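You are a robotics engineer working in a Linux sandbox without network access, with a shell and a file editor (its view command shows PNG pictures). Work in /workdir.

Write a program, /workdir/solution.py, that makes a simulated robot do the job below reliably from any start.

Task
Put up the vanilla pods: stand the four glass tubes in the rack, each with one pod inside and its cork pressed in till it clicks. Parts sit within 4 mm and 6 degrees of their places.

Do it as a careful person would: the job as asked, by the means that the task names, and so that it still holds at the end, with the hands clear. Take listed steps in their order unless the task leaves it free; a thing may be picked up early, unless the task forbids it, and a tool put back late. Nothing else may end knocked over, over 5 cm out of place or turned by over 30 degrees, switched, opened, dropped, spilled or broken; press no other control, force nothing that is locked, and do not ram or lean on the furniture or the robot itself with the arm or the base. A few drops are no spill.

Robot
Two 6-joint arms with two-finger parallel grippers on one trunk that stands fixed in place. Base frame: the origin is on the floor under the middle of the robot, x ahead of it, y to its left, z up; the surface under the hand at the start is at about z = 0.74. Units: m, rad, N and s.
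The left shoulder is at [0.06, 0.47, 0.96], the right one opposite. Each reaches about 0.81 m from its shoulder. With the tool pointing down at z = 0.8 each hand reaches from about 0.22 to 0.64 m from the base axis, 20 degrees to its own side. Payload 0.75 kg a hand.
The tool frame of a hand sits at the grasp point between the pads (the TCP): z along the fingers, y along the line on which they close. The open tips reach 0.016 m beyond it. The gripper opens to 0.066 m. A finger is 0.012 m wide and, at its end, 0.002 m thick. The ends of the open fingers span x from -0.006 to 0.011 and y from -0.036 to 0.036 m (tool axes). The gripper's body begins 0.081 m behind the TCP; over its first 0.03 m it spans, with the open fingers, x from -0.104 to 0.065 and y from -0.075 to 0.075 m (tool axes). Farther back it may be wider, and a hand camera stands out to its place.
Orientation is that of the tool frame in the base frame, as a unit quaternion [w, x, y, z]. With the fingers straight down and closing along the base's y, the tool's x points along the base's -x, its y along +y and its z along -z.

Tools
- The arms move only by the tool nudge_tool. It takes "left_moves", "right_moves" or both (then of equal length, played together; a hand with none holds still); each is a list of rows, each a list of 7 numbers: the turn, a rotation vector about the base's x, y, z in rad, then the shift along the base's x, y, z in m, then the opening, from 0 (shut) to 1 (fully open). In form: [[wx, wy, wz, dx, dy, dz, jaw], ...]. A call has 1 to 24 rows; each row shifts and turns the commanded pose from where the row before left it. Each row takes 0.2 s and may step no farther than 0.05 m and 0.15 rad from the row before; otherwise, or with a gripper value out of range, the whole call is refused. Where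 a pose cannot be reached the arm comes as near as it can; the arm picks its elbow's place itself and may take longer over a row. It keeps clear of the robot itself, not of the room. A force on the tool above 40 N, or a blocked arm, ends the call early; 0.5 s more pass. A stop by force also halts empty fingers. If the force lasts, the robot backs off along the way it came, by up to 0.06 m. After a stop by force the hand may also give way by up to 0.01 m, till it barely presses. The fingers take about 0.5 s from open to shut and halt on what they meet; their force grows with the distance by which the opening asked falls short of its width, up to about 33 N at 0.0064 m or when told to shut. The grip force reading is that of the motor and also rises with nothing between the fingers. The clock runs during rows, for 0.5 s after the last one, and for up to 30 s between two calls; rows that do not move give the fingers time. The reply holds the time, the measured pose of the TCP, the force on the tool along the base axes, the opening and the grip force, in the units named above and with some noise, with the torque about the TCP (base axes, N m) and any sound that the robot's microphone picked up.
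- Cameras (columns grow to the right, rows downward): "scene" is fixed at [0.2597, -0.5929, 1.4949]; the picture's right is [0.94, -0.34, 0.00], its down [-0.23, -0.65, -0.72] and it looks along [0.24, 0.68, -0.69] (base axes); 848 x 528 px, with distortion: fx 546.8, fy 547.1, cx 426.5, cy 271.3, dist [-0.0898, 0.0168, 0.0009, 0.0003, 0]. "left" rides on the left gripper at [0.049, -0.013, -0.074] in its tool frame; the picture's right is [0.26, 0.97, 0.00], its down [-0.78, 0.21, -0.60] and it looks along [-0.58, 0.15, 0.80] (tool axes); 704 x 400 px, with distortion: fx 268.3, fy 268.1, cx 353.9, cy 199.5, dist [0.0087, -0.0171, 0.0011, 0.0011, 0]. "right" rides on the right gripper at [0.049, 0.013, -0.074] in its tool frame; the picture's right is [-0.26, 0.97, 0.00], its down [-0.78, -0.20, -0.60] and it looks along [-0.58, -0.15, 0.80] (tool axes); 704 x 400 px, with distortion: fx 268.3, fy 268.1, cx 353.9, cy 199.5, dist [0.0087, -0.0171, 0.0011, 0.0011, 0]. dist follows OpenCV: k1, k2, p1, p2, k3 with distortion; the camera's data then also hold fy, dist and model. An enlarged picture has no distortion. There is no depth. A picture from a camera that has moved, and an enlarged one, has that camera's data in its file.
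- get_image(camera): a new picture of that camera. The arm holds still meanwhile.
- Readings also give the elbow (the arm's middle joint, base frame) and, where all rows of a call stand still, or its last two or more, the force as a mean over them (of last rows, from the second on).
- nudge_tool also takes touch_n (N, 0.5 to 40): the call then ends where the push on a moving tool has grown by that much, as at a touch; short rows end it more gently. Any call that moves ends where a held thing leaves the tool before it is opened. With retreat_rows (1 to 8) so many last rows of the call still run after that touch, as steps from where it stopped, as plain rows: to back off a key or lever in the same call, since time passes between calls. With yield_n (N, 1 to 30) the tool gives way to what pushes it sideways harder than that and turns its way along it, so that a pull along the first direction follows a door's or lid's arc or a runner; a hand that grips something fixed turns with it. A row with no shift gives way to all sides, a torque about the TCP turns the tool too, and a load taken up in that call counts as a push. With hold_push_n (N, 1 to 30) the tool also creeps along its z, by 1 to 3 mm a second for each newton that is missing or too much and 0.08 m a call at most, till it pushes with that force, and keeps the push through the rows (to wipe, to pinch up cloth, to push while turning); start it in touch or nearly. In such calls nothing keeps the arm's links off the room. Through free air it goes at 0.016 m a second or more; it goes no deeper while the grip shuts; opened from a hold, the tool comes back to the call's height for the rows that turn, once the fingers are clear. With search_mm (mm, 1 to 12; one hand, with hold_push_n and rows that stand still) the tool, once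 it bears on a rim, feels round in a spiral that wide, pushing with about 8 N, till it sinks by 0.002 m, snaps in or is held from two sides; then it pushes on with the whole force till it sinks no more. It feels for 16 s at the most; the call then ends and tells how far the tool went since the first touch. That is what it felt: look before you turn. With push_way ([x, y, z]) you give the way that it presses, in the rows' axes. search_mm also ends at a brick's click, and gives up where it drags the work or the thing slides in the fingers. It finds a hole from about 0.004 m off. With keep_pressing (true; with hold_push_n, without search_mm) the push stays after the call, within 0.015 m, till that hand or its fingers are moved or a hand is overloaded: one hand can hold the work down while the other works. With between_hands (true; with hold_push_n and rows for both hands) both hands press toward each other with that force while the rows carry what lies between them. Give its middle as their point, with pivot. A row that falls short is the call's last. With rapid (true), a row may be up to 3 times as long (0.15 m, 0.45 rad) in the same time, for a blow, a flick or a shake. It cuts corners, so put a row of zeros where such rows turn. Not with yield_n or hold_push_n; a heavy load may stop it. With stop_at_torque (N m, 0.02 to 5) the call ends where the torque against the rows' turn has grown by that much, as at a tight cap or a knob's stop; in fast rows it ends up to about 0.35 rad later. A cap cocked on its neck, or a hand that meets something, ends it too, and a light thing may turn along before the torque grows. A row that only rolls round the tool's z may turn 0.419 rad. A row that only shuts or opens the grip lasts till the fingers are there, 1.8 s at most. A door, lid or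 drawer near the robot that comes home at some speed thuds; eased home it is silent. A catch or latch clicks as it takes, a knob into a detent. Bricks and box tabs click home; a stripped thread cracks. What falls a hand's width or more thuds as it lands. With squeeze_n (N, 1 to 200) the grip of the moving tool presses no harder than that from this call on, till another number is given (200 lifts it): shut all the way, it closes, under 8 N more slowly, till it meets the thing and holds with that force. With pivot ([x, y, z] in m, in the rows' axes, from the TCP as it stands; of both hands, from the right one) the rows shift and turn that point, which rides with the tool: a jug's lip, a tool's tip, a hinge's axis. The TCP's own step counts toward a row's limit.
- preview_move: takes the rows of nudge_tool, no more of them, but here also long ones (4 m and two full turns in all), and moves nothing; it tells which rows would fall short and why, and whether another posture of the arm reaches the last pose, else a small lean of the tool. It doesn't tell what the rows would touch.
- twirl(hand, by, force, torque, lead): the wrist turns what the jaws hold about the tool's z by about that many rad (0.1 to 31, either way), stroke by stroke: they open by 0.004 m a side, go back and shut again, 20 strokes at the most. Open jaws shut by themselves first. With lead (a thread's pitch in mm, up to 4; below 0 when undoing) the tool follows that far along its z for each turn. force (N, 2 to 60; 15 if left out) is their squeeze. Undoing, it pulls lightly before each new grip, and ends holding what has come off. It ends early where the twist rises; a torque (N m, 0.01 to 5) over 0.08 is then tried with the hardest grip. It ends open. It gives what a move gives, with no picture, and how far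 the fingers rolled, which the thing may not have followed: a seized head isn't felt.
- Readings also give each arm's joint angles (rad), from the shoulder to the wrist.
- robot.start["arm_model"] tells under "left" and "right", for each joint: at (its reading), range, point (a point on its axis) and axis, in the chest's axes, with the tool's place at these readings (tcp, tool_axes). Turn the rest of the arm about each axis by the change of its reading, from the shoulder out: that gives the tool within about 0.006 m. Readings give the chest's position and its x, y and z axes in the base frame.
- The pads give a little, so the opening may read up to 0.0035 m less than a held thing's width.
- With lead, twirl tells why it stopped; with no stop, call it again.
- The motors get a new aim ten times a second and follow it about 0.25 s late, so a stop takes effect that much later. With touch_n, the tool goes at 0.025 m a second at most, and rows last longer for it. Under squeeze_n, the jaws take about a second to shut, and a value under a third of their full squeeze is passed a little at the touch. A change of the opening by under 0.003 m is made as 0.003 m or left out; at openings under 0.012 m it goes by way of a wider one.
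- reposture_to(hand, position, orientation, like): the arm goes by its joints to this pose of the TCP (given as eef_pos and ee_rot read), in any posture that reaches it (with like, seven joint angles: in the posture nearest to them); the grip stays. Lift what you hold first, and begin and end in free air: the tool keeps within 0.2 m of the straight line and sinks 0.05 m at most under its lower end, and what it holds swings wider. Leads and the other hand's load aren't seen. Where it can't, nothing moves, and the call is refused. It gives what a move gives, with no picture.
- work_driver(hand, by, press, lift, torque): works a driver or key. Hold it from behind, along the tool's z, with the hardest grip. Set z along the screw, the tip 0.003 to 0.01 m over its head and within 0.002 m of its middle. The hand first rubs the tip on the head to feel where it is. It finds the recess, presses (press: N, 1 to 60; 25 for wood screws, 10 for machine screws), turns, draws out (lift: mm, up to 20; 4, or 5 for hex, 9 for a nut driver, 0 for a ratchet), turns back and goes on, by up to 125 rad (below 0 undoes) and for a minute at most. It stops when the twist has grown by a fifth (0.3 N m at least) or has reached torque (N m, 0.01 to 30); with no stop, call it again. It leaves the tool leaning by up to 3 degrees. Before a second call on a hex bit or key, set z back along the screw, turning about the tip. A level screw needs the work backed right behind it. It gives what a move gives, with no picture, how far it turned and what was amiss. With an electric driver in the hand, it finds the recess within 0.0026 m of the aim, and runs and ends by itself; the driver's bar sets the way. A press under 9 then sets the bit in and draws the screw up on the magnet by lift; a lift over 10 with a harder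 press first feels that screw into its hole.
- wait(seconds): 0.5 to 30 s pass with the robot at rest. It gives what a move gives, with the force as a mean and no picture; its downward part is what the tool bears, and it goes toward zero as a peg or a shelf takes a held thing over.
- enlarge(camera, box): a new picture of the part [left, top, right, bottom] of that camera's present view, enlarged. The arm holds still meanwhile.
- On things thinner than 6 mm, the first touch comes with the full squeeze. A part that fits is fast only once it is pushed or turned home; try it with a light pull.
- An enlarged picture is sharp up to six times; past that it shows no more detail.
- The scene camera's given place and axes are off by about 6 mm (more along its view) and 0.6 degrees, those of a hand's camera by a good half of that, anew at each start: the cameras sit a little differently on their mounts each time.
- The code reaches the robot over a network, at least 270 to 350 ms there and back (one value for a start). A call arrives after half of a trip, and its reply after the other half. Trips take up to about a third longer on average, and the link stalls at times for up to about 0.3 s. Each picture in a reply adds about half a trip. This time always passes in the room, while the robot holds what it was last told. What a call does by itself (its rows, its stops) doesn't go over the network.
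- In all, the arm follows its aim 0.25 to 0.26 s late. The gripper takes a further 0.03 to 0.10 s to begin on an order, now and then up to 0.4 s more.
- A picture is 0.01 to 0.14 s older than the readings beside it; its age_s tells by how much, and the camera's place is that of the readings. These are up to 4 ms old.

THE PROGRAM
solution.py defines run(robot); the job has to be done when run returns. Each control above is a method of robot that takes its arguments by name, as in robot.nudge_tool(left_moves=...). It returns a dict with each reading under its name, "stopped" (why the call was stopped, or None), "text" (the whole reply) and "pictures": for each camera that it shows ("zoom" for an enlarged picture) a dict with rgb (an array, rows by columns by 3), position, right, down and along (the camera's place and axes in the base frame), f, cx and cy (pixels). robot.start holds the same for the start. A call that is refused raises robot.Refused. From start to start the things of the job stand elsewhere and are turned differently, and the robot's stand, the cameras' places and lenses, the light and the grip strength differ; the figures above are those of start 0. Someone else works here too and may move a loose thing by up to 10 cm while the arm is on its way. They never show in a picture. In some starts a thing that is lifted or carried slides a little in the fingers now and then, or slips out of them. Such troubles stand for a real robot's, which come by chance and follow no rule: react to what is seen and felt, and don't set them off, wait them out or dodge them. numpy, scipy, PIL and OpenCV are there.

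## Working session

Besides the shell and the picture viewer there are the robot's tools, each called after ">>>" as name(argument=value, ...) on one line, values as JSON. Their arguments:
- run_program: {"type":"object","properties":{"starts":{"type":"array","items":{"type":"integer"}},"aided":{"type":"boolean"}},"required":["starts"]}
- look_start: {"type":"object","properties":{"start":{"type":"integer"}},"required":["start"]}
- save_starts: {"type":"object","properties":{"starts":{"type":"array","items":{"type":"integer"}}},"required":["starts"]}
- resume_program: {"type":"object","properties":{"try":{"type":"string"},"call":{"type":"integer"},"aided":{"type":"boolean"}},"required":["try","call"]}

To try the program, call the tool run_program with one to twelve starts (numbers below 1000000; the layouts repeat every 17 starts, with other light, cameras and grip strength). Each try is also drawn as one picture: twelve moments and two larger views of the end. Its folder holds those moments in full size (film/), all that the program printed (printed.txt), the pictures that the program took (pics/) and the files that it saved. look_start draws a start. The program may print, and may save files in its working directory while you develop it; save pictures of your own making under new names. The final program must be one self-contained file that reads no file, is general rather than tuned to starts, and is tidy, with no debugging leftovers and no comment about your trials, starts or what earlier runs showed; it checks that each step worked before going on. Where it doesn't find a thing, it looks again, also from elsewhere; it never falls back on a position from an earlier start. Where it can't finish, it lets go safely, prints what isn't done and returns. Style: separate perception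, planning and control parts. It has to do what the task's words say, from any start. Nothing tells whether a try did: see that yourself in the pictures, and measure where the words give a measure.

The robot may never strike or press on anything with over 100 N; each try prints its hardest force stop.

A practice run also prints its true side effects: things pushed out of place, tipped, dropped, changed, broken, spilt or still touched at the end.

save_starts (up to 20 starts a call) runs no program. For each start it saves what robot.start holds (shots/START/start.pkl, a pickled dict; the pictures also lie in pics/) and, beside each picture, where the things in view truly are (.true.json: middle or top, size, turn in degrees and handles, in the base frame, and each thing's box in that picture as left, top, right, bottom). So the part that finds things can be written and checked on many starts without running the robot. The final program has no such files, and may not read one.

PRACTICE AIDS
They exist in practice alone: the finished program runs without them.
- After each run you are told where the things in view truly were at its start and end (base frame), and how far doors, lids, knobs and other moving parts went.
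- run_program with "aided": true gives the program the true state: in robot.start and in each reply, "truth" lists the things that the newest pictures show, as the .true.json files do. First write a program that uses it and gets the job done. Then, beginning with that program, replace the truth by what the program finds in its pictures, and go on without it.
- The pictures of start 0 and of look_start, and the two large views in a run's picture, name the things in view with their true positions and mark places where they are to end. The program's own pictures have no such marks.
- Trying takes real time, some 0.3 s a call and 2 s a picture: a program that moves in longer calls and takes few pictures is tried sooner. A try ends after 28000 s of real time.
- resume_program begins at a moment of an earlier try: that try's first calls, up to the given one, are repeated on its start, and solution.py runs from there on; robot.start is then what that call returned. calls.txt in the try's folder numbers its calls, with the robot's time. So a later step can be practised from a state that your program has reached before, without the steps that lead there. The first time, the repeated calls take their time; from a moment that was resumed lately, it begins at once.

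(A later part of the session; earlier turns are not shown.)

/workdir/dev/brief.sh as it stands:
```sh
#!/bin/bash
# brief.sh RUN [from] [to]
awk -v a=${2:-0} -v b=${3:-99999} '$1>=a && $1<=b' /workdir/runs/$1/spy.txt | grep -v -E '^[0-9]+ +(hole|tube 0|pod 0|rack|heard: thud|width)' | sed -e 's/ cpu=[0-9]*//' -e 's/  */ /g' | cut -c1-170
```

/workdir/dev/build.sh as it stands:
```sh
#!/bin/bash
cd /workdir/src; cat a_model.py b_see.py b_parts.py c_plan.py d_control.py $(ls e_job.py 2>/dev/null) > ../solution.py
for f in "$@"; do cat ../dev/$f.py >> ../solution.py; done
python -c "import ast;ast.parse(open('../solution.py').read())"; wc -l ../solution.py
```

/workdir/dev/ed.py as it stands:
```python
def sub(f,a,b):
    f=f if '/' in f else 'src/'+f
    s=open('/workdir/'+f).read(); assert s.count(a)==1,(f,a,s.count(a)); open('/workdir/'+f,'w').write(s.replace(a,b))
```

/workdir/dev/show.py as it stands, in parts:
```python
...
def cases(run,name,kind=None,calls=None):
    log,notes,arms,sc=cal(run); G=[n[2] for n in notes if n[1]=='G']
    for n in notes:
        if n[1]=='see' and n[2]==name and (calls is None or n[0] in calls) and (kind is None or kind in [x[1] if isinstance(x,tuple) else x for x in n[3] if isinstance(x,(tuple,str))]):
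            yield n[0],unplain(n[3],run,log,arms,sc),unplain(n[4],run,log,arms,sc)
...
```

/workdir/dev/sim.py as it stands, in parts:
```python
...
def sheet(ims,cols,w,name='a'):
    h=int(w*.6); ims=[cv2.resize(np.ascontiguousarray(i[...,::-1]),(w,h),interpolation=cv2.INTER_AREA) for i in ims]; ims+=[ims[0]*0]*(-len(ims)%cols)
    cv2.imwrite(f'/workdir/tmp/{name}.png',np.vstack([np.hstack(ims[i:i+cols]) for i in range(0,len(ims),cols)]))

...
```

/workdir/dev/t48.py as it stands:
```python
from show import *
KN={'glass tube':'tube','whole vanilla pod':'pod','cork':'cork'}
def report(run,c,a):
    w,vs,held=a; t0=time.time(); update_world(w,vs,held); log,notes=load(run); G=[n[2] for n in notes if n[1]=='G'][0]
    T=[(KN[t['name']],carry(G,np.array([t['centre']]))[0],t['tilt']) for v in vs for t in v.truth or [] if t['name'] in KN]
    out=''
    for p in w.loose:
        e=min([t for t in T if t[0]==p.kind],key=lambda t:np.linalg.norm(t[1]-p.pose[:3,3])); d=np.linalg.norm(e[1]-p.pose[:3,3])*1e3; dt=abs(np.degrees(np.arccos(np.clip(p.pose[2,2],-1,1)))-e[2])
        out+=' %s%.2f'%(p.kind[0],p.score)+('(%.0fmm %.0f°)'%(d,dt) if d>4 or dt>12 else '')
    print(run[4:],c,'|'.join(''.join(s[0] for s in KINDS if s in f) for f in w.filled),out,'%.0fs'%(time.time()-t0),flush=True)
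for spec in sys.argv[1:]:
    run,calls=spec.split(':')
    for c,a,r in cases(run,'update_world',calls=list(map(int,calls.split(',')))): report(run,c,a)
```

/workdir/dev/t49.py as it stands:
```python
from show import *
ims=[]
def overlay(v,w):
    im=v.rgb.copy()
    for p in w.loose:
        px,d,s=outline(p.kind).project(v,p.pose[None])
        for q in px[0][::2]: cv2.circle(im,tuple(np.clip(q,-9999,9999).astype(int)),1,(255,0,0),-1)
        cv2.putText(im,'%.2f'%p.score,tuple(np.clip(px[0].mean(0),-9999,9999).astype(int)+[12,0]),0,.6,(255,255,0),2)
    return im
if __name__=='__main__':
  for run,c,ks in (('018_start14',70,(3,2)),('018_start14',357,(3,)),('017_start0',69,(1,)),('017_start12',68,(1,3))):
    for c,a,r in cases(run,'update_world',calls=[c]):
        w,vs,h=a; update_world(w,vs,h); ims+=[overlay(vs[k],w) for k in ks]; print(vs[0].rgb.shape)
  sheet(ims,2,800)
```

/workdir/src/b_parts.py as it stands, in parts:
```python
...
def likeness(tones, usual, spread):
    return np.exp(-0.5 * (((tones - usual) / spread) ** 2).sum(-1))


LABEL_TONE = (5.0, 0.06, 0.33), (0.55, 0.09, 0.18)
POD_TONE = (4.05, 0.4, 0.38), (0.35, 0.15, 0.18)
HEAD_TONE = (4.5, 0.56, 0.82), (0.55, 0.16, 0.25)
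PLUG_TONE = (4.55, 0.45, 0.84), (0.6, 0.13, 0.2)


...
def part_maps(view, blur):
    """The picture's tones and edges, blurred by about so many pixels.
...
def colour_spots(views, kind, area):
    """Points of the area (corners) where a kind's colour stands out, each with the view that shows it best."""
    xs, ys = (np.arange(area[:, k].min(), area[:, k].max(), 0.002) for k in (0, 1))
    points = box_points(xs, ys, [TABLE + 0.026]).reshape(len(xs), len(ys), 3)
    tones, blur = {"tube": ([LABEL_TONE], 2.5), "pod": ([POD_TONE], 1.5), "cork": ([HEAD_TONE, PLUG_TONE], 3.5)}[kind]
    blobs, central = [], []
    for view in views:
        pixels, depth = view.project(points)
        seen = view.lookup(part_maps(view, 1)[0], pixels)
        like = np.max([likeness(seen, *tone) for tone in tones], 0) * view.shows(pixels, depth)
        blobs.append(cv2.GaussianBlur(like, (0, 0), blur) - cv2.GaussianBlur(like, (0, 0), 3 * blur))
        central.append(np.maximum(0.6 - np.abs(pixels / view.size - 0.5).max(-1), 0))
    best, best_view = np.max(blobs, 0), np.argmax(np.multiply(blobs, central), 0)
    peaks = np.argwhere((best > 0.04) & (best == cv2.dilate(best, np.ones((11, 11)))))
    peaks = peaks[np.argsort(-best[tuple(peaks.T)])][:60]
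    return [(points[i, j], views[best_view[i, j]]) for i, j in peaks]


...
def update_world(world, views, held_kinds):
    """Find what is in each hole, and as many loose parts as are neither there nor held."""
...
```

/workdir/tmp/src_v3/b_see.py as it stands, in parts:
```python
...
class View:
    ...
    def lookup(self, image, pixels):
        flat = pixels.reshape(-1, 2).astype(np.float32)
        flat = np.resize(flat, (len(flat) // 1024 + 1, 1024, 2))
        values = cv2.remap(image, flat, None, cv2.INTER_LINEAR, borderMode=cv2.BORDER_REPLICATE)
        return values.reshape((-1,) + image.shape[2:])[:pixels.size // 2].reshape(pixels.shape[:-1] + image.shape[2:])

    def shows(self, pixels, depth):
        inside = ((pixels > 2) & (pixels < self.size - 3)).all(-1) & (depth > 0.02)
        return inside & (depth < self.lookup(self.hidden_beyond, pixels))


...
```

View /workdir/tmp/a.png

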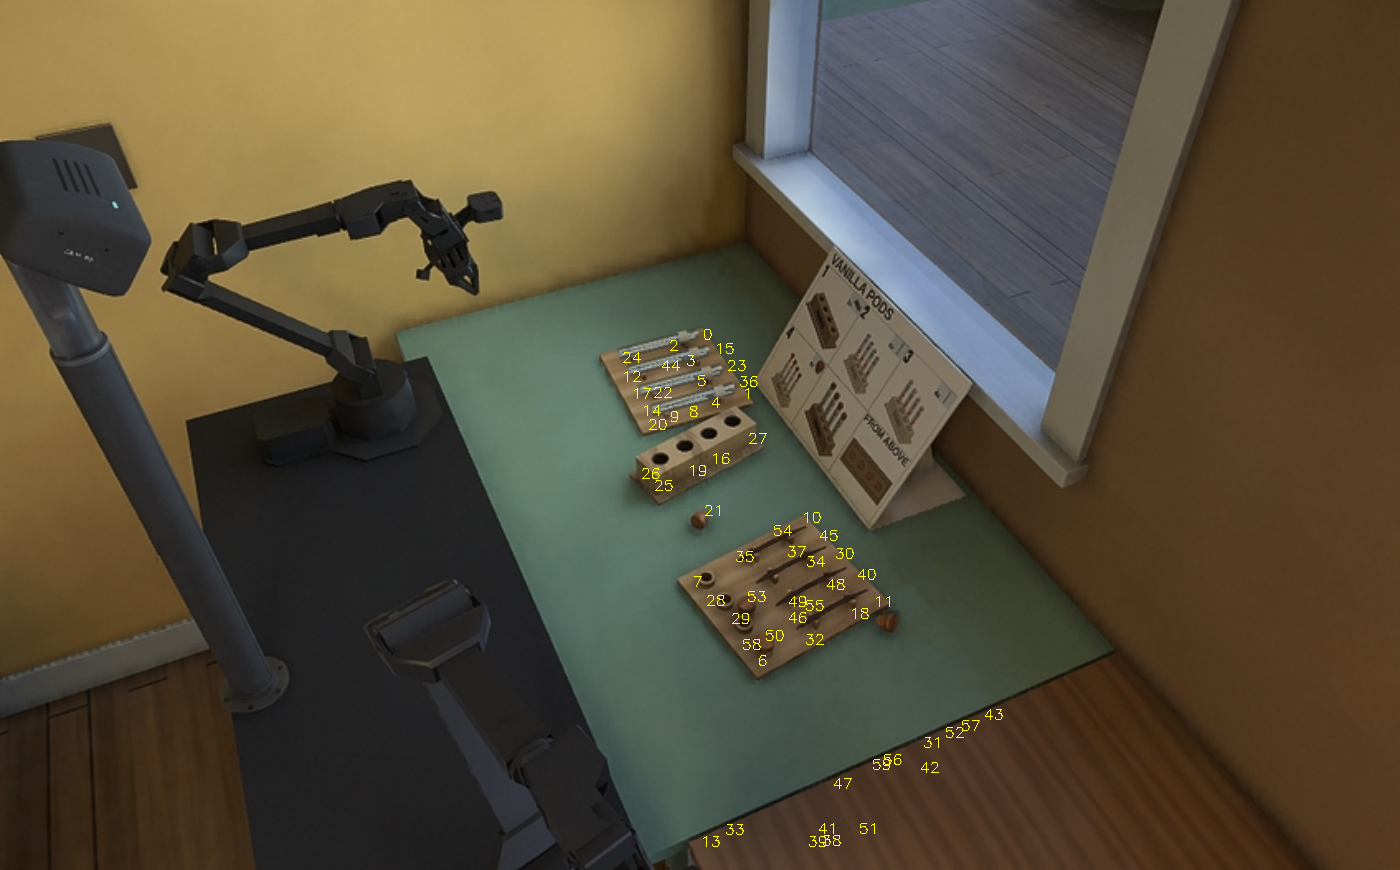

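```bash
cd /workdir/dev; cat > /tmp/e.py <<'EOF'
from ed import sub
sub('b_parts.py','''    tones, blur = {"tube": ([LABEL_TONE], 2.5), "pod": ([POD_TONE], 1.5), "cork": ([HEAD_TONE, PLUG_TONE], 3.5)}[kind]
''','''    tone, blur = {"tube": (LABEL_TONE, 2.5), "pod": (POD_TONE, 1.5), "cork": (REDDISH, 3.5)}[kind]
''')
sub('b_parts.py','''        seen = view.lookup(part_maps(view, 1)[0], pixels)
        like = np.max([likeness(seen, *tone) for tone in tones], 0) * view.shows(pixels, depth)
''','''        like = likeness(view.lookup(part_maps(view, 1)[0], pixels), *tone) * view.shows(pixels, depth)
''')
sub('b_parts.py','''HEAD_TONE = (4.5, 0.56, 0.82), (0.55, 0.16, 0.25)
PLUG_TONE = (4.55, 0.45, 0.84), (0.6, 0.13, 0.2)
''','''HEAD_TONE = (4.45, 0.59, 0.85), (0.55, 0.19, 0.27)
PLUG_TONE = (4.55, 0.45, 0.84), (0.6, 0.15, 0.22)
REDDISH = (4.4, 0.9, 0.9), (2.0, 0.4, 1.0)
''')
sub('b_parts.py','[:60]','[:50]')
EOF
PYTHONPATH=. python /tmp/e.py
(python t48.py 018_start14:70,135,357,476 018_start5:408,531 016_start3:69 > /tmp/o1 2>&1 &
python t48.py 018_start11:359,581,675 017_start0:69,396 017_start12:68,104,259 > /tmp/o2 2>&1; wait); cat /tmp/o1 /tmp/o2
```

```text
start14 70 |||  t0.51 t0.49 t0.47 t0.45 p0.80 p0.80 p0.76 p0.73 c0.61 c0.48 c0.47 c0.44 27s
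start14 135 |||  t0.51 t0.49 t0.47 t0.46(4mm 4°) p0.82 p0.79 p0.76 p0.75 c0.60 c0.51 c0.46 c0.44 29s
start14 357 ||t|t  t0.41 p0.80 p0.76 p0.74 p0.53 c0.61 c0.47 c0.46 c0.44 36s
start14 476 |t|t|t  t0.36 p0.80 p0.79 p0.66 p0.64 c0.57 c0.48 c0.44 c0.44 30s
start5 408 tp|tp|tp|tp  c0.58 c0.54 c0.53 c0.48 27s
start5 531 tp|tpc|tpc|tpc  c0.45 31s
start11 359 t|t|tp|tp  p0.57 p0.54 c0.61 c0.58 c0.51 c0.45 31s
start11 581 tp|tp|tpc|tpc  c0.61 c0.45 27s
start11 675 tp|tpc|tpc|tpc  c0.39 23s
start0 69 |||  t0.52 t0.50 t0.48 t0.46 p0.83 p0.78 p0.77 p0.76 c0.67 c0.56 c0.53 c0.51 27s
start0 396 t|t|tp|tp  p0.70 c0.59 c0.57 c0.54 c0.50 26s
start12 68 |||  t0.62 t0.59 t0.59 t0.58 p0.75 p0.75 p0.74 p0.74 c0.68 c0.66 c0.65 c0.53 30s
start12 104 |||t  t0.61 t0.59 t0.59 p0.75 p0.74 p0.73 p0.72 c0.68 c0.66 c0.64 c0.36(4mm 71°) 30s
start12 259 t|t|t|t  p0.73 p0.62 p0.62 p0.61 c0.68 c0.65 c0.56 c0.49 32s
```

```bash
cd /workdir; dev/build.sh spy rec; df -h /workdir | tail -1; du -sh runs
```

```text
2344 ../solution.py
/dev/vda        252G  3.4G   78G   5% /
1.8G	runs
```

>>> run_program(starts=[31,29,34,19,20,24,27,33], aided=true)

```text
start 31: the program ran to its end; ended at 1860 s after 720 calls; force stops 0; side effects: none; picture: runs/019_start31/film.png
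truly, at the start (base frame, m): tube rack middle [0.547, 0.226, 0.769], turned -167.0 degrees; glass tube middle [0.605, 0.539, 0.767], turned 88.0 degrees; glass tube middle [0.603, 0.483, 0.767], turned 88.0 degrees; glass tube middle [0.6, 0.42, 0.767], turned 88.0 degrees; glass tube middle [0.598, 0.36, 0.767], turned 88.0 degrees; whole vanilla pod middle [0.569, -0.011, 0.764], turned 98.0 degrees; whole vanilla pod middle [0.576, -0.063, 0.764], turned 98.0 degrees; whole vanilla pod middle [0.584, -0.114, 0.764], turned 98.0 degrees; whole vanilla pod middle [0.591, -0.166, 0.764], turned 98.0 degrees; cork middle [0.493, 0.092, 0.754], turned -59.0 degrees; cork middle [0.658, -0.216, 0.752], turned -129.0 degrees; cork middle [0.476, -0.11, 0.762], turned -157.0 degrees; cork middle [0.468, -0.185, 0.763], turned -82.0 degrees
truly, at the end (base frame, m): tube rack middle [0.379, 0.076, 0.769], turned -178.0 degrees; glass tube middle [0.353, 0.075, 0.84], turned 0.0 degrees; glass tube middle [0.457, 0.079, 0.84], turned -13.0 degrees; glass tube middle [0.406, 0.077, 0.84], turned 7.0 degrees; glass tube middle [0.302, 0.073, 0.84], turned -6.0 degrees; whole vanilla pod middle [0.304, 0.077, 0.83], turned 94.0 degrees; whole vanilla pod middle [0.352, 0.08, 0.83], turned 90.0 degrees; whole vanilla pod middle [0.402, 0.077, 0.83], turned 162.0 degrees; whole vanilla pod middle [0.453, 0.078, 0.83], turned 163.0 degrees; cork middle [0.302, 0.073, 0.924], turned -13.0 degrees; cork middle [0.353, 0.075, 0.924], turned 28.0 degrees; cork middle [0.406, 0.077, 0.924], turned -180.0 degrees; cork middle [0.457, 0.079, 0.924], turned 9.0 degrees
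Setback: the rack is not where it was seen.
All four tubes stand in the rack, each with a pod inside and its cork clicked in.

start 29: the program ran to its end; ended at 1467 s after 502 calls; force stops 0; side effects: none; picture: runs/019_start29/film.png
truly, at the start (base frame, m): tube rack middle [0.529, 0.074, 0.769], turned -98.0 degrees; glass tube middle [0.59, 0.443, 0.767], turned 91.0 degrees; glass tube middle [0.591, 0.387, 0.767], turned 91.0 degrees; glass tube middle [0.593, 0.323, 0.767], turned 91.0 degrees; glass tube middle [0.594, 0.263, 0.767], turned 91.0 degrees; whole vanilla pod middle [0.608, -0.12, 0.764], turned 85.0 degrees; whole vanilla pod middle [0.603, -0.172, 0.764], turned 85.0 degrees; whole vanilla pod middle [0.599, -0.224, 0.764], turned 85.0 degrees; whole vanilla pod middle [0.594, -0.275, 0.764], turned 85.0 degrees; cork middle [0.507, -0.097, 0.762], turned -11.0 degrees; cork middle [0.476, -0.19, 0.762], turned 112.0 degrees; cork middle [0.614, -0.024, 0.753], turned 78.0 degrees; cork middle [0.431, -0.08, 0.754], turned 77.0 degrees
truly, at the end (base frame, m): tube rack middle [0.386, 0.023, 0.769], turned -17.0 degrees; glass tube middle [0.459, 0.0, 0.84], turned 13.0 degrees; glass tube middle [0.411, 0.015, 0.84], turned -20.0 degrees; glass tube middle [0.36, 0.031, 0.84], turned -13.0 degrees; glass tube middle [0.311, 0.046, 0.84], turned -6.0 degrees; whole vanilla pod middle [0.356, 0.031, 0.83], turned 170.0 degrees; whole vanilla pod middle [0.406, 0.016, 0.83], turned 157.0 degrees; whole vanilla pod middle [0.456, 0.002, 0.83], turned 167.0 degrees; whole vanilla pod middle [0.594, -0.275, 0.764], turned 85.0 degrees; cork middle [0.507, -0.097, 0.762], turned -11.0 degrees; cork middle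 [0.476, -0.19, 0.762], turned 112.0 degrees; cork middle [0.614, -0.024, 0.753], turned 78.0 degrees; cork middle [0.431, -0.08, 0.754], turned 77.0 degrees
Setback: no tube is within reach.
Setback: no tube is within reach.
Setback: the pod is not where it was seen.
Setback: the pod is not where it was seen.
Setback: no pod is within reach.
Setback: no pod is within reach.
Traceback (most recent call last):
  File "solution.py", line 2295, in g
    try: r=f(self,*a,**k)
           ~^^^^^^^^^^^^^
  File "solution.py", line 1960, in choose
    raise Setback(f"no {kind} is within reach" if parts else f"no loose {kind} is in sight")
<run_path>.Setback: no pod is within reach

During handling of the above exception, another exception occurred:

Traceback (most recent call last):
  File "solution.py", line 2342, in run
    try: _run(REC)
         ~~~~^^^^^
  File "solution.py", line 2213, in run
    job.work()
    ~~~~~~~~^^
  File "solution.py", line 2191, in work
    while self.advance():
          ~~~~~~~~~~~~^^
  File "solution.py", line 2180, in advance
    self.fetch(stage, hole)
    ~~~~~~~~~~^^^^^^^^^^^^^
  File "solution.py", line 2295, in g
    try: r=f(self,*a,**k)
           ~^^^^^^^^^^^^^
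  File "solution.py", line 1989, in fetch
    hand, part, pick = self.choose(kind, hole)
                       ~~~~~~~~~~~^^^^^^^^^^^^
  File "solution.py", line 2298, in g
    if sum(self.setbacks.values())>=CAP: raise RuntimeError('dev cap')
                                         ^^^^^^^^^^^^^^^^^^^^^^^^^^^^^
RuntimeError: dev cap

start 34: the program ran to its end; ended at 1502 s after 519 calls; force stops 0; side effects: none; picture: runs/019_start34/film.png
truly, at the start (base frame, m): tube rack middle [0.553, 0.194, 0.769], turned 176.0 degrees; glass tube middle [0.566, 0.492, 0.767], turned 95.0 degrees; glass tube middle [0.571, 0.436, 0.767], turned 95.0 degrees; glass tube middle [0.577, 0.373, 0.767], turned 95.0 degrees; glass tube middle [0.582, 0.313, 0.767], turned 95.0 degrees; whole vanilla pod middle [0.61, -0.067, 0.764], turned 90.0 degrees; whole vanilla pod middle [0.61, -0.119, 0.764], turned 90.0 degrees; whole vanilla pod middle [0.611, -0.171, 0.764], turned 90.0 degrees; whole vanilla pod middle [0.611, -0.223, 0.764], turned 90.0 degrees; cork middle [0.461, -0.048, 0.762], turned 89.0 degrees; cork middle [0.562, -0.309, 0.753], turned 109.0 degrees; cork middle [0.486, -0.097, 0.762], turned 75.0 degrees; cork middle [0.486, -0.225, 0.763], turned -90.0 degrees; pod board middle [0.575, -0.146, 0.753], turned -90.0 degrees
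truly, at the end (base frame, m): tube rack middle [0.396, 0.051, 0.769], turned 172.0 degrees; glass tube middle [0.318, 0.062, 0.84], turned -14.0 degrees; glass tube middle [0.421, 0.046, 0.84], turned -22.0 degrees; glass tube middle [0.472, 0.039, 0.84], turned 15.0 degrees; glass tube middle [0.37, 0.055, 0.84], turned -8.0 degrees; whole vanilla pod middle [0.366, 0.056, 0.83], turned 154.0 degrees; whole vanilla pod middle [0.418, 0.049, 0.83], turned 151.0 degrees; whole vanilla pod middle [0.469, 0.042, 0.83], turned 141.0 degrees; whole vanilla pod middle [0.611, -0.223, 0.764], turned 90.0 degrees; cork middle [0.461, -0.048, 0.762], turned 89.0 degrees; cork middle [0.562, -0.309, 0.753], turned 109.0 degrees; cork middle [0.486, -0.097, 0.762], turned 75.0 degrees; cork middle [0.486, -0.225, 0.763], turned -90.0 degrees; tube board middle [0.574, 0.403, 0.751], turned -85.0 degrees
Setback: the fingers met something on their way.
Setback: no pod is within reach.
Setback: no pod is within reach.
Setback: the pod is not where it was seen.
Setback: no pod is within reach.
Setback: the pod is not where it was seen.
Traceback (most recent call last):
  File "solution.py", line 2295, in g
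    try: r=f(self,*a,**k)
           ~^^^^^^^^^^^^^
  File "solution.py", line 1960, in choose
    raise Setback(f"no {kind} is within reach" if parts else f"no loose {kind} is in sight")
<run_path>.Setback: no pod is within reach

During handling of the above exception, another exception occurred:

Traceback (most recent call last):
  File "solution.py", line 2342, in run
    try: _run(REC)
         ~~~~^^^^^
  File "solution.py", line 2213, in run
    job.work()
    ~~~~~~~~^^
  File "solution.py", line 2191, in work
    while self.advance():
          ~~~~~~~~~~~~^^
  File "solution.py", line 2180, in advance
    self.fetch(stage, hole)
    ~~~~~~~~~~^^^^^^^^^^^^^
  File "solution.py", line 2295, in g
    try: r=f(self,*a,**k)
           ~^^^^^^^^^^^^^
  File "solution.py", line 1989, in fetch
    hand, part, pick = self.choose(kind, hole)
                       ~~~~~~~~~~~^^^^^^^^^^^^
  File "solution.py", line 2298, in g
    if sum(self.setbacks.values())>=CAP: raise RuntimeError('dev cap')
                                         ^^^^^^^^^^^^^^^^^^^^^^^^^^^^^
RuntimeError: dev cap

start 19: the program ran to its end; ended at 1869 s after 681 calls; force stops 0; side effects: none; picture: runs/019_start19/film.png
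truly, at the start (base frame, m): tube rack middle [0.554, -0.02, 0.769], turned -16.0 degrees; glass tube middle [0.56, 0.391, 0.767], turned 87.0 degrees; glass tube middle [0.557, 0.335, 0.767], turned 87.0 degrees; glass tube middle [0.554, 0.271, 0.767], turned 87.0 degrees; glass tube middle [0.551, 0.211, 0.767], turned 87.0 degrees; whole vanilla pod middle [0.612, -0.165, 0.764], turned 93.0 degrees; whole vanilla pod middle [0.615, -0.217, 0.764], turned 93.0 degrees; whole vanilla pod middle [0.617, -0.269, 0.764], turned 93.0 degrees; whole vanilla pod middle [0.62, -0.321, 0.764], turned 93.0 degrees; cork middle [0.507, -0.121, 0.754], turned -1.0 degrees; cork middle [0.386, -0.178, 0.753], turned -72.0 degrees; cork middle [0.515, -0.237, 0.762], turned -71.0 degrees; cork middle [0.409, -0.279, 0.753], turned -12.0 degrees; pod board middle [0.581, -0.246, 0.753], turned -87.0 degrees; tube board middle [0.555, 0.303, 0.751], turned -93.0 degrees
truly, at the end (base frame, m): tube rack middle [0.4, 0.022, 0.769], turned -13.0 degrees; glass tube middle [0.476, 0.004, 0.84], turned 19.0 degrees; glass tube middle [0.425, 0.016, 0.84], turned -14.0 degrees; glass tube middle [0.375, 0.027, 0.84], turned -9.0 degrees; glass tube middle [0.324, 0.039, 0.84], turned -8.0 degrees; whole vanilla pod middle [0.319, 0.04, 0.83], turned 177.0 degrees; whole vanilla pod middle [0.37, 0.027, 0.83], turned 173.0 degrees; whole vanilla pod middle [0.421, 0.014, 0.83], turned 177.0 degrees; whole vanilla pod middle [0.472, 0.004, 0.83], turned -167.0 degrees; cork middle [0.425, 0.016, 0.924], turned 144.0 degrees; cork middle [0.324, 0.039, 0.924], turned -146.0 degrees; cork middle [0.476, 0.004, 0.924], turned 11.0 degrees; cork middle [0.375, 0.027, 0.924],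 turned 118.0 degrees
All four tubes stand in the rack, each with a pod inside and its cork clicked in.

start 20: the program ran to its end; ended at 2454 s after 875 calls; force stops 0; side effects: none; picture: runs/019_start20/film.png
truly, at the start (base frame, m): tube rack middle [0.617, 0.069, 0.769], turned 65.0 degrees; glass tube middle [0.574, 0.447, 0.767], turned 94.0 degrees; glass tube middle [0.579, 0.391, 0.767], turned 94.0 degrees; glass tube middle [0.583, 0.327, 0.767], turned 94.0 degrees; glass tube middle [0.588, 0.267, 0.767], turned 94.0 degrees; whole vanilla pod middle [0.6, -0.121, 0.764], turned 93.0 degrees; whole vanilla pod middle [0.603, -0.173, 0.764], turned 93.0 degrees; whole vanilla pod middle [0.605, -0.225, 0.764], turned 93.0 degrees; whole vanilla pod middle [0.608, -0.277, 0.764], turned 93.0 degrees; cork middle [0.437, -0.285, 0.753], turned -165.0 degrees; cork middle [0.447, -0.18, 0.762], turned 147.0 degrees; cork middle [0.481, -0.233, 0.763], turned -87.0 degrees; cork middle [0.526, -0.368, 0.753], turned 173.0 degrees; pod board middle [0.569, -0.202, 0.753], turned -87.0 degrees
truly, at the end (base frame, m): tube rack middle [0.396, 0.013, 0.769], turned -15.0 degrees; glass tube middle [0.371, 0.02, 0.84], turned -7.0 degrees; glass tube middle [0.471, -0.006, 0.84], turned -2.0 degrees; glass tube middle [0.421, 0.007, 0.84], turned 9.0 degrees; glass tube middle [0.321, 0.032, 0.84], turned -2.0 degrees; whole vanilla pod middle [0.366, 0.019, 0.83], turned 149.0 degrees; whole vanilla pod middle [0.416, 0.006, 0.83], turned 138.0 degrees; whole vanilla pod middle [0.467, -0.007, 0.83], turned 168.0 degrees; whole vanilla pod middle [0.316, 0.033, 0.83], turned -173.0 degrees; cork middle [0.471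, -0.006, 0.924], turned 60.0 degrees; cork middle [0.421, 0.007, 0.924], turned 179.0 degrees; cork middle [0.321, 0.032, 0.924], turned 133.0 degrees; cork middle [0.371, 0.02, 0.924], turned 157.0 degrees
Setback: the fingers did not get hold.
Setback: no pod is within reach.
Setback: no pod is within reach.
Setback: the pod is not where it was seen.
Setback: the pod is not where it was seen.
Setback: the right arm stopped: stopped in row 8 (right hand): the held thing left the tool; the commanded pose is now the measured one.
All four tubes stand in the rack, each with a pod inside and its cork clicked in.

start 24: the program ran to its end; ended at 2200 s after 819 calls; force stops 0; side effects: none; picture: runs/019_start24/film.png
truly, at the start (base frame, m): tube rack middle [0.603, 0.092, 0.769], turned 8.0 degrees; glass tube middle [0.571, 0.445, 0.767], turned 95.0 degrees; glass tube middle [0.576, 0.389, 0.767], turned 95.0 degrees; glass tube middle [0.582, 0.326, 0.767], turned 95.0 degrees; glass tube middle [0.588, 0.266, 0.767], turned 95.0 degrees; whole vanilla pod middle [0.617, -0.144, 0.764], turned 86.0 degrees; whole vanilla pod middle [0.613, -0.196, 0.764], turned 86.0 degrees; whole vanilla pod middle [0.61, -0.247, 0.764], turned 86.0 degrees; whole vanilla pod middle [0.606, -0.299, 0.764], turned 86.0 degrees; cork middle [0.461, -0.178, 0.762], turned -131.0 degrees; cork middle [0.569, -0.046, 0.753], turned -50.0 degrees; cork middle [0.469, -0.109, 0.762], turned -29.0 degrees; cork middle [0.516, -0.164, 0.762], turned 76.0 degrees; tube board middle [0.579, 0.358, 0.751], turned -85.0 degrees; pod board middle [0.576, -0.22, 0.753], turned -94.0 degrees
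truly, at the end (base frame, m): tube rack middle [0.384, 0.032, 0.769], turned -8.0 degrees; glass tube middle [0.461, 0.02, 0.84], turned 10.0 degrees; glass tube middle [0.41, 0.028, 0.84], turned -20.0 degrees; glass tube middle [0.358, 0.035, 0.84], turned -10.0 degrees; glass tube middle [0.307, 0.044, 0.84], turned -158.0 degrees; whole vanilla pod middle [0.302, 0.043, 0.83], turned 161.0 degrees; whole vanilla pod middle [0.354, 0.034, 0.83], turned -177.0 degrees; whole vanilla pod middle [0.456, 0.019, 0.83], turned 172.0 degrees; whole vanilla pod middle [0.407, 0.025, 0.83], turned -161.0 degrees; cork middle [0.461, 0.02, 0.924], turned -51.0 degrees; cork middle [0.307, 0.044, 0.924], turned 160.0 degrees; cork middle [0.41, 0.028, 0.924], turned -66.0 degrees; cork middle [0.358, 0.035, 0.924], turned 132.0 degrees
Setback: the tube is not seen in its place.
Setback: the fingers did not get hold.
All four tubes stand in the rack, each with a pod inside and its cork clicked in.

start 27: the program ran to its end; ended at 1604 s after 643 calls; force stops 0; side effects: none; picture: runs/019_start27/film.png
truly, at the start (base frame, m): tube rack middle [0.585, 0.023, 0.769], turned -62.0 degrees; glass tube middle [0.579, 0.389, 0.767], turned 85.0 degrees; glass tube middle [0.574, 0.333, 0.767], turned 85.0 degrees; glass tube middle [0.568, 0.27, 0.767], turned 85.0 degrees; glass tube middle [0.562, 0.21, 0.767], turned 85.0 degrees; whole vanilla pod middle [0.603, -0.171, 0.764], turned 90.0 degrees; whole vanilla pod middle [0.603, -0.223, 0.764], turned 90.0 degrees; whole vanilla pod middle [0.603, -0.275, 0.764], turned 90.0 degrees; whole vanilla pod middle [0.603, -0.327, 0.764], turned 90.0 degrees; cork middle [0.46, -0.157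, 0.762], turned 77.0 degrees; cork middle [0.42, -0.253, 0.754], turned -114.0 degrees; cork middle [0.506, -0.175, 0.762], turned 82.0 degrees; cork middle [0.636, -0.369, 0.753], turned 51.0 degrees; pod board middle [0.568, -0.25, 0.753], turned -90.0 degrees
truly, at the end (base frame, m): tube rack middle [0.396, 0.033, 0.769], turned -10.0 degrees; glass tube middle [0.37, 0.037, 0.84], turned -6.0 degrees; glass tube middle [0.472, 0.02, 0.84], turned -8.0 degrees; glass tube middle [0.421, 0.028, 0.84], turned 3.0 degrees; glass tube middle [0.319, 0.046, 0.84], turned -6.0 degrees; whole vanilla pod middle [0.314, 0.045, 0.83], turned -180.0 degrees; whole vanilla pod middle [0.418, 0.031, 0.83], turned 168.0 degrees; whole vanilla pod middle [0.366, 0.034, 0.83], turned -174.0 degrees; whole vanilla pod middle [0.468, 0.021, 0.83], turned -178.0 degrees; cork middle [0.472, 0.02, 0.924], turned 157.0 degrees; cork middle [0.37, 0.037, 0.924], turned 25.0 degrees; cork middle [0.421, 0.028, 0.924], turned 164.0 degrees; cork middle [0.319, 0.046, 0.924], turned -3.0 degrees
All four tubes stand in the rack, each with a pod inside and its cork clicked in.

start 33: the program ran to its end; ended at 1969 s after 770 calls; force stops 0; side effects: none; picture: runs/019_start33/film.png
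truly, at the start (base frame, m): tube rack middle [0.567, 0.02, 0.769], turned -119.0 degrees; glass tube middle [0.558, 0.393, 0.767], turned 90.0 degrees; glass tube middle [0.558, 0.337, 0.767], turned 90.0 degrees; glass tube middle [0.558, 0.273, 0.767], turned 90.0 degrees; glass tube middle [0.558, 0.213, 0.767], turned 90.0 degrees; whole vanilla pod middle [0.599, -0.173, 0.764], turned 94.0 degrees; whole vanilla pod middle [0.603, -0.225, 0.764], turned 94.0 degrees; whole vanilla pod middle [0.607, -0.276, 0.764], turned 94.0 degrees; whole vanilla pod middle [0.61, -0.328, 0.764], turned 94.0 degrees; cork middle [0.476, -0.16, 0.762], turned 80.0 degrees; cork middle [0.45, -0.241, 0.762], turned -88.0 degrees; cork middle [0.46, -0.292, 0.762], turned -12.0 degrees; cork middle [0.575, -0.417, 0.753], turned -7.0 degrees; pod board middle [0.57, -0.254, 0.753], turned -86.0 degrees; tube board middle [0.558, 0.305, 0.751], turned -90.0 degrees
truly, at the end (base frame, m): tube rack middle [0.39, 0.031, 0.769], turned 174.0 degrees; glass tube middle [0.468, 0.023, 0.84], turned 11.0 degrees; glass tube middle [0.416, 0.029, 0.84], turned -17.0 degrees; glass tube middle [0.365, 0.034, 0.84], turned -7.0 degrees; glass tube middle [0.312, 0.039, 0.84], turned -11.0 degrees; whole vanilla pod middle [0.308, 0.037, 0.83], turned -180.0 degrees; whole vanilla pod middle [0.361, 0.034, 0.83], turned 171.0 degrees; whole vanilla pod middle [0.464, 0.025, 0.83], turned 176.0 degrees; whole vanilla pod middle [0.411, 0.027, 0.83], turned -162.0 degrees; cork middle [0.365, 0.034, 0.924], turned 11.0 degrees; cork middle [0.416, 0.029, 0.924], turned -166.0 degrees; cork middle [0.468, 0.023, 0.924], turned -112.0 degrees; cork middle [0.312, 0.039, 0.924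], turned 66.0 degrees
Setback: the cork is seen in a new place each time.
All four tubes stand in the rack, each with a pod inside and its cork clicked in.
```

```bash
cd /workdir; dev/brief.sh 019_start29 | grep -v -E 'reg |held|lower|put_in|near tube' | head -120
```

```text
0 calibrate t=0
59 calibrate True [-2.2 -1.9]
59 survey t=154
69 world rack [0.527 0.072 1.433] [-0.0 -0.3] |||
69 cork 0.57 err[0.3 0.2 -0.4] tilt 1/3; 0.51 err[0.1 1.2 -0.3] tilt 1/3; 0.49 err[0.7 -1.7 1.2] tilt 95/90; 0.48 err[0.1 0.3 0.6] tilt 179/180
69 draw_rack t=163
93 survey t=249
96 moved rack [-0.009 -0.004 -0.073]
103 world rack [0.383 0.021 2.84 ] [-0.7 0.2] |||
103 cork 0.58 err[0.2 0.2 -0.4] tilt 2/3; 0.52 err[0.7 -1.7 1.2] tilt 95/90; 0.52 err[0.1 1.2 -0.3] tilt 1/3; 0.50 err[0.1 0.3 0.5] tilt 180/180
103 fetch tube 0 t=255
103 chose left [587.6 441.4 767.1] lean 0 angle 90
144 fetch tube 1 t=381
144 chose left [589.1 385.6 766.9] lean 0 angle 90
177 fetch tube 2 t=460
177 chose left [590.5 321.7 767.0] lean 0 angle 90
207 fetch tube 3 t=534
207 SETBACK in choose no tube is within reach
207 survey t=534
226 world rack [0.383 0.021 2.837] [-0.8 -0.1] t|t|t|
226 cork 0.58 err[0.1 -0.3 0.0] tilt 2/3; 0.50 err[0.8 -1.5 1.0] tilt 95/90; 0.47 err[0.5 0.7 -0.0] tilt 179/180; 0.46 err[-0.1 1.0 -0.5] tilt 3/3
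226 fetch tube 3 t=581
226 SETBACK in choose no tube is within reach
226 survey t=581
241 world rack [0.383 0.021 2.838] [-0.9 -0.1] t|t|t|
241 cork 0.58 err[0.2 0.2 -0.4] tilt 2/3; 0.52 err[1.0 -1.1 0.4] tilt 95/90; 0.51 err[0.2 1.2 -0.3] tilt 1/3; 0.47 err[0.5 1.0 -0.1] tilt 180/180
241 fetch tube 3 t=639
241 search tube t=639
247 chose left [591.5 260.8 767.2] lean 8 angle 90
284 survey t=774
303 world rack [0.383 0.021 2.839] [-0.9 -0.2] t|t|t|t
303 cork 0.59 err[0.3 0.1 -0.3] tilt 1/3; 0.52 err[0.9 -1.2 0.5] tilt 95/90; 0.50 err[-0.0 1.0 -0.3] tilt 2/3; 0.47 err[0.4 1.0 -0.2] tilt 180/180
303 fetch pod 0 t=822
303 chose right [595.7 -226.5 764.6] lean 16 angle 105
308 near pod 0.48 moved 1.9 err[-0.7 -0.1 -0.4] tilt 90/90
345 fetch pod 1 t=956
345 chose right [602.5 -173.3 761.8] lean 18 angle 105
350 near pod 0.48 moved 4.0 err[0.4 -0.6 -0.3] tilt 90/90
374 fetch pod 2 t=1034
374 chose right [606.2 -122.1 763.0] lean 22 angle 110
379 near pod 0.43 moved 1.1 err[-0.0 -0.9 -0.1] tilt 90/90
408 fetch pod 3 t=1121
408 chose left [548.2 223.6 746.0] lean 24 angle 80
412 near pod None
412 SETBACK in fetch the pod is not where it was seen
412 survey t=1131
431 world rack [0.383 0.021 2.839] [-0.9 -0.2] tp|tp|tp|t
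431 cork 0.58 err[0.0 -0.2 -0.1] tilt 2/3; 0.52 err[1.1 -0.8 -0.1] tilt 95/90; 0.47 err[0.2 0.6 0.1] tilt 180/180; 0.47 err[-0.1 0.8 -0.3] tilt 3/4
431 fetch pod 3 t=1180
431 chose left [548.2 223.5 745.9] lean 24 angle 80
435 near pod None
435 SETBACK in fetch the pod is not where it was seen
435 survey t=1219
453 world rack [0.383 0.021 2.839] [-0.9 -0.2] tp|tp|tp|t
453 cork 0.59 err[0.0 -0.1 -0.1] tilt 2/3; 0.52 err[1.3 -0.6 -0.5] tilt 95/90; 0.48 err[0.2 0.5 0.4] tilt 180/180; 0.48 err[-0.1 0.8 -0.3] tilt 3/4
453 fetch pod 3 t=1262
453 search pod t=1262
459 SETBACK in choose no pod is within reach
459 survey t=1306
474 world rack [0.383 0.021 2.839] [-0.9 -0.2] tp|tp|tp|t
474 cork 0.58 err[0.2 -0.0 -0.2] tilt 2/3; 0.52 err[0.0 1.1 -0.2] tilt 1/4; 0.51 err[0.7 -1.7 1.2] tilt 95/90; 0.47 err[0.5 1.0 -0.3] tilt 180/180
474 fetch pod 3 t=1340
474 search pod t=1340
480 SETBACK in choose no pod is within reach
480 survey t=1384
496 world rack [0.383 0.021 2.839] [-0.9 -0.2] tp|tp|tp|t
496 cork 0.59 err[0.2 0.1 -0.4] tilt 2/3; 0.51 err[0.7 -1.8 1.4] tilt 95/90; 0.50 err[0.0 1.5 -0.7] tilt 1/4; 0.49 err[0.7 1.1 -0.1] tilt 179/180
496 fetch pod 3 t=1421
496 search pod t=1421
502 SETBACK in choose no pod is within reach
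```

```bash
cd /workdir; for r in 29 34 20; do echo == $r; grep -E '^[0-9]+ +(tube|pod) 0' runs/019_start$r/spy.txt | sed -e 's/  */ /g; s/ tilt 9[0-1]\/90//g; s/ tilt 89\/90//g'| cut -c1-170; done; cat > dev/t55.py <<'EOF'
from show import *
from t49 import overlay
ims=[]
for run,c,ks in (('019_start29',226,(1,2)),('019_start29',303,(2,3))):
    for c,a,r in cases(run,'update_world',calls=[c]):
        w,vs,h=a; update_world(w,vs,h); ims+=[overlay(vs[k],w) for k in ks]
sheet(ims,2,800)
EOF
cd dev; python t55.py
```

```text
== 29
69 tube 0.48 err[-0.0 0.2 0.0]; 0.43 err[0.4 0.2 -0.1]; 0.43 err[148.9 -80.3 -10.9] tilt 87/90; 0.42 err[-0.3 0.5 0.1]
69 pod 0.47 err[-1.1 -0.6 0.4]; 0.47 err[0.6 -0.8 0.1]; 0.44 err[0.4 -1.4 0.4]; 0.43 err[-0.3 -1.3 0.3]
103 tube 0.48 err[-0.1 0.2 0.1]; 0.44 err[0.4 0.3 -0.1]; 0.43 err[-0.2 0.5 0.0]; 0.42 err[148.9 -77.2 -10.9] tilt 87/90
103 pod 0.48 err[-57.3 346.1 -15.9]; 0.46 err[-1.1 -0.6 0.4]; 0.46 err[0.5 -1.0 0.4]; 0.43 err[-0.4 -1.3 0.5]
226 tube 0.42 err[148.9 -75.2 -10.9] tilt 88/90
226 pod 0.48 err[-57.2 345.8 -16.6]; 0.46 err[0.3 -1.2 0.6]; 0.44 err[-0.8 -0.4 0.1]; 0.43 err[0.4 -1.3 0.3]
241 tube 0.43 err[148.9 -73.6 -10.8] tilt 87/90
241 pod 0.47 err[1.6 0.6 -2.4]; 0.44 err[-1.2 -0.7 0.6]; 0.44 err[-57.1 345.8 -16.5]; 0.44 err[0.4 -0.3 -1.2]
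303 pod 0.48 err[-57.7 345.4 -18.0] tilt 88/90; 0.46 err[1.6 0.5 -2.2]; 0.43 err[0.3 -0.3 -1.0]; 0.43 err[-1.1 -0.8 0.6]
431 pod 0.48 err[94.4 223.3 -84.1] tilt 88/5
453 pod 0.48 err[95.3 223.9 -84.7] tilt 89/5
474 pod 0.50 err[180.4 226.1 -85.5] tilt 90/5
496 pod 0.50 err[180.0 226.1 -85.4] tilt 90/5
== 34
68 tube 0.45 err[-0.6 -0.4 0.1]; 0.43 err[-0.3 -1.5 -0.1]; 0.43 err[159.9 -100.2 -14.9]; 0.43 err[-0.2 0.2 -0.1]
68 pod 0.57 err[-1.2 -0.9 0.3]; 0.53 err[-0.2 -1.0 0.2]; 0.52 err[-0.4 -1.3 0.4]; 0.44 err[-0.8 -0.8 0.4]
100 tube 0.45 err[-0.2 0.0 -0.1]; 0.45 err[-0.5 -0.2 -0.0]; 0.43 err[0.0 0.7 -0.1]; 0.39 err[-0.1 0.7 -0.0]
100 pod 0.57 err[-1.2 -0.9 0.4]; 0.54 err[-0.3 -1.0 0.2]; 0.52 err[-69.6 339.1 -17.0]; 0.51 err[-0.4 -1.3 0.3]
254 pod 0.57 err[-1.2 -0.8 0.2]; 0.53 err[-0.4 -1.1 0.3]; 0.52 err[-4.7 345.3 -18.2]; 0.52 err[-0.4 -1.3 0.3]
319 pod 0.51 err[135.8 236.4 -84.5] tilt 90/3; 0.50 err[-0.4 -1.3 0.4]; 0.43 err[0.6 -0.3 -0.6]
403 pod 0.52 err[136.3 236.5 -84.3] tilt 90/3
420 pod 0.53 err[135.3 236.3 -84.5] tilt 90/3
454 pod 0.51 err[154.3 237.9 -83.9] tilt 90/3
477 pod 0.52 err[137.6 236.0 -83.9] tilt 91/3
513 pod 0.51 err[154.6 238.1 -84.1] tilt 90/3
== 20
68 tube 0.45 err[0.2 -0.4 0.1]; 0.44 err[-0.2 0.7 0.1]; 0.42 err[-0.1 0.4 -0.1]; 0.40 err[0.8 0.9 0.0]
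68 pod 0.85 err[-0.6 -1.9 0.5]; 0.84 err[-0.3 -2.2 0.6]; 0.80 err[0.7 -1.6 0.4]; 0.51 err[0.2 -1.6 0.4]
101 tube 0.45 err[0.5 0.8 -0.1]; 0.44 err[-0.2 0.2 0.0]; 0.42 err[-0.2 -0.2 0.1]; 0.40 err[0.7 0.8 -0.0]
101 pod 0.85 err[-0.8 -1.7 0.4]; 0.85 err[-0.3 -2.1 0.5]; 0.81 err[0.7 -1.7 0.5]; 0.52 err[29.5 354.5 -17.0]
122 tube 0.45 err[0.3 -0.5 0.0]; 0.45 err[-0.1 0.7 -0.0]; 0.43 err[148.2 -119.1 -14.6]; 0.40 err[0.8 0.9 -0.1]
122 pod 0.86 err[-0.1 -1.8 0.3]; 0.85 err[-0.6 -1.7 0.3]; 0.80 err[0.7 -1.8 0.6]; 0.52 err[29.5 355.1 -17.5]
153 tube 0.46 err[-0.1 0.9 -0.0]; 0.44 err[0.4 -0.1 -0.0]; 0.44 err[0.0 0.4 -0.0]; 0.41 err[0.8 0.6 0.0]
153 pod 0.85 err[-0.6 -1.8 0.5]; 0.85 err[-0.2 -2.1 0.5]; 0.81 err[0.8 -1.7 0.5]; 0.52 err[29.6 355.1 -17.5]
313 pod 0.85 err[-0.1 -1.8 0.2]; 0.84 err[-0.7 -1.8 0.4]; 0.66 err[0.5 -2.1 1.0]; 0.52 err[29.1 354.9 -19.0]
432 pod 0.49 err[162.6 240.5 -85.1] tilt 90/3
447 pod 0.50 err[162.6 240.5 -85.1] tilt 90/3
473 pod 0.51 err[163.8 240.5 -84.9] tilt 90/3
501 pod 0.51 err[0.3 -1.6 0.4]
```

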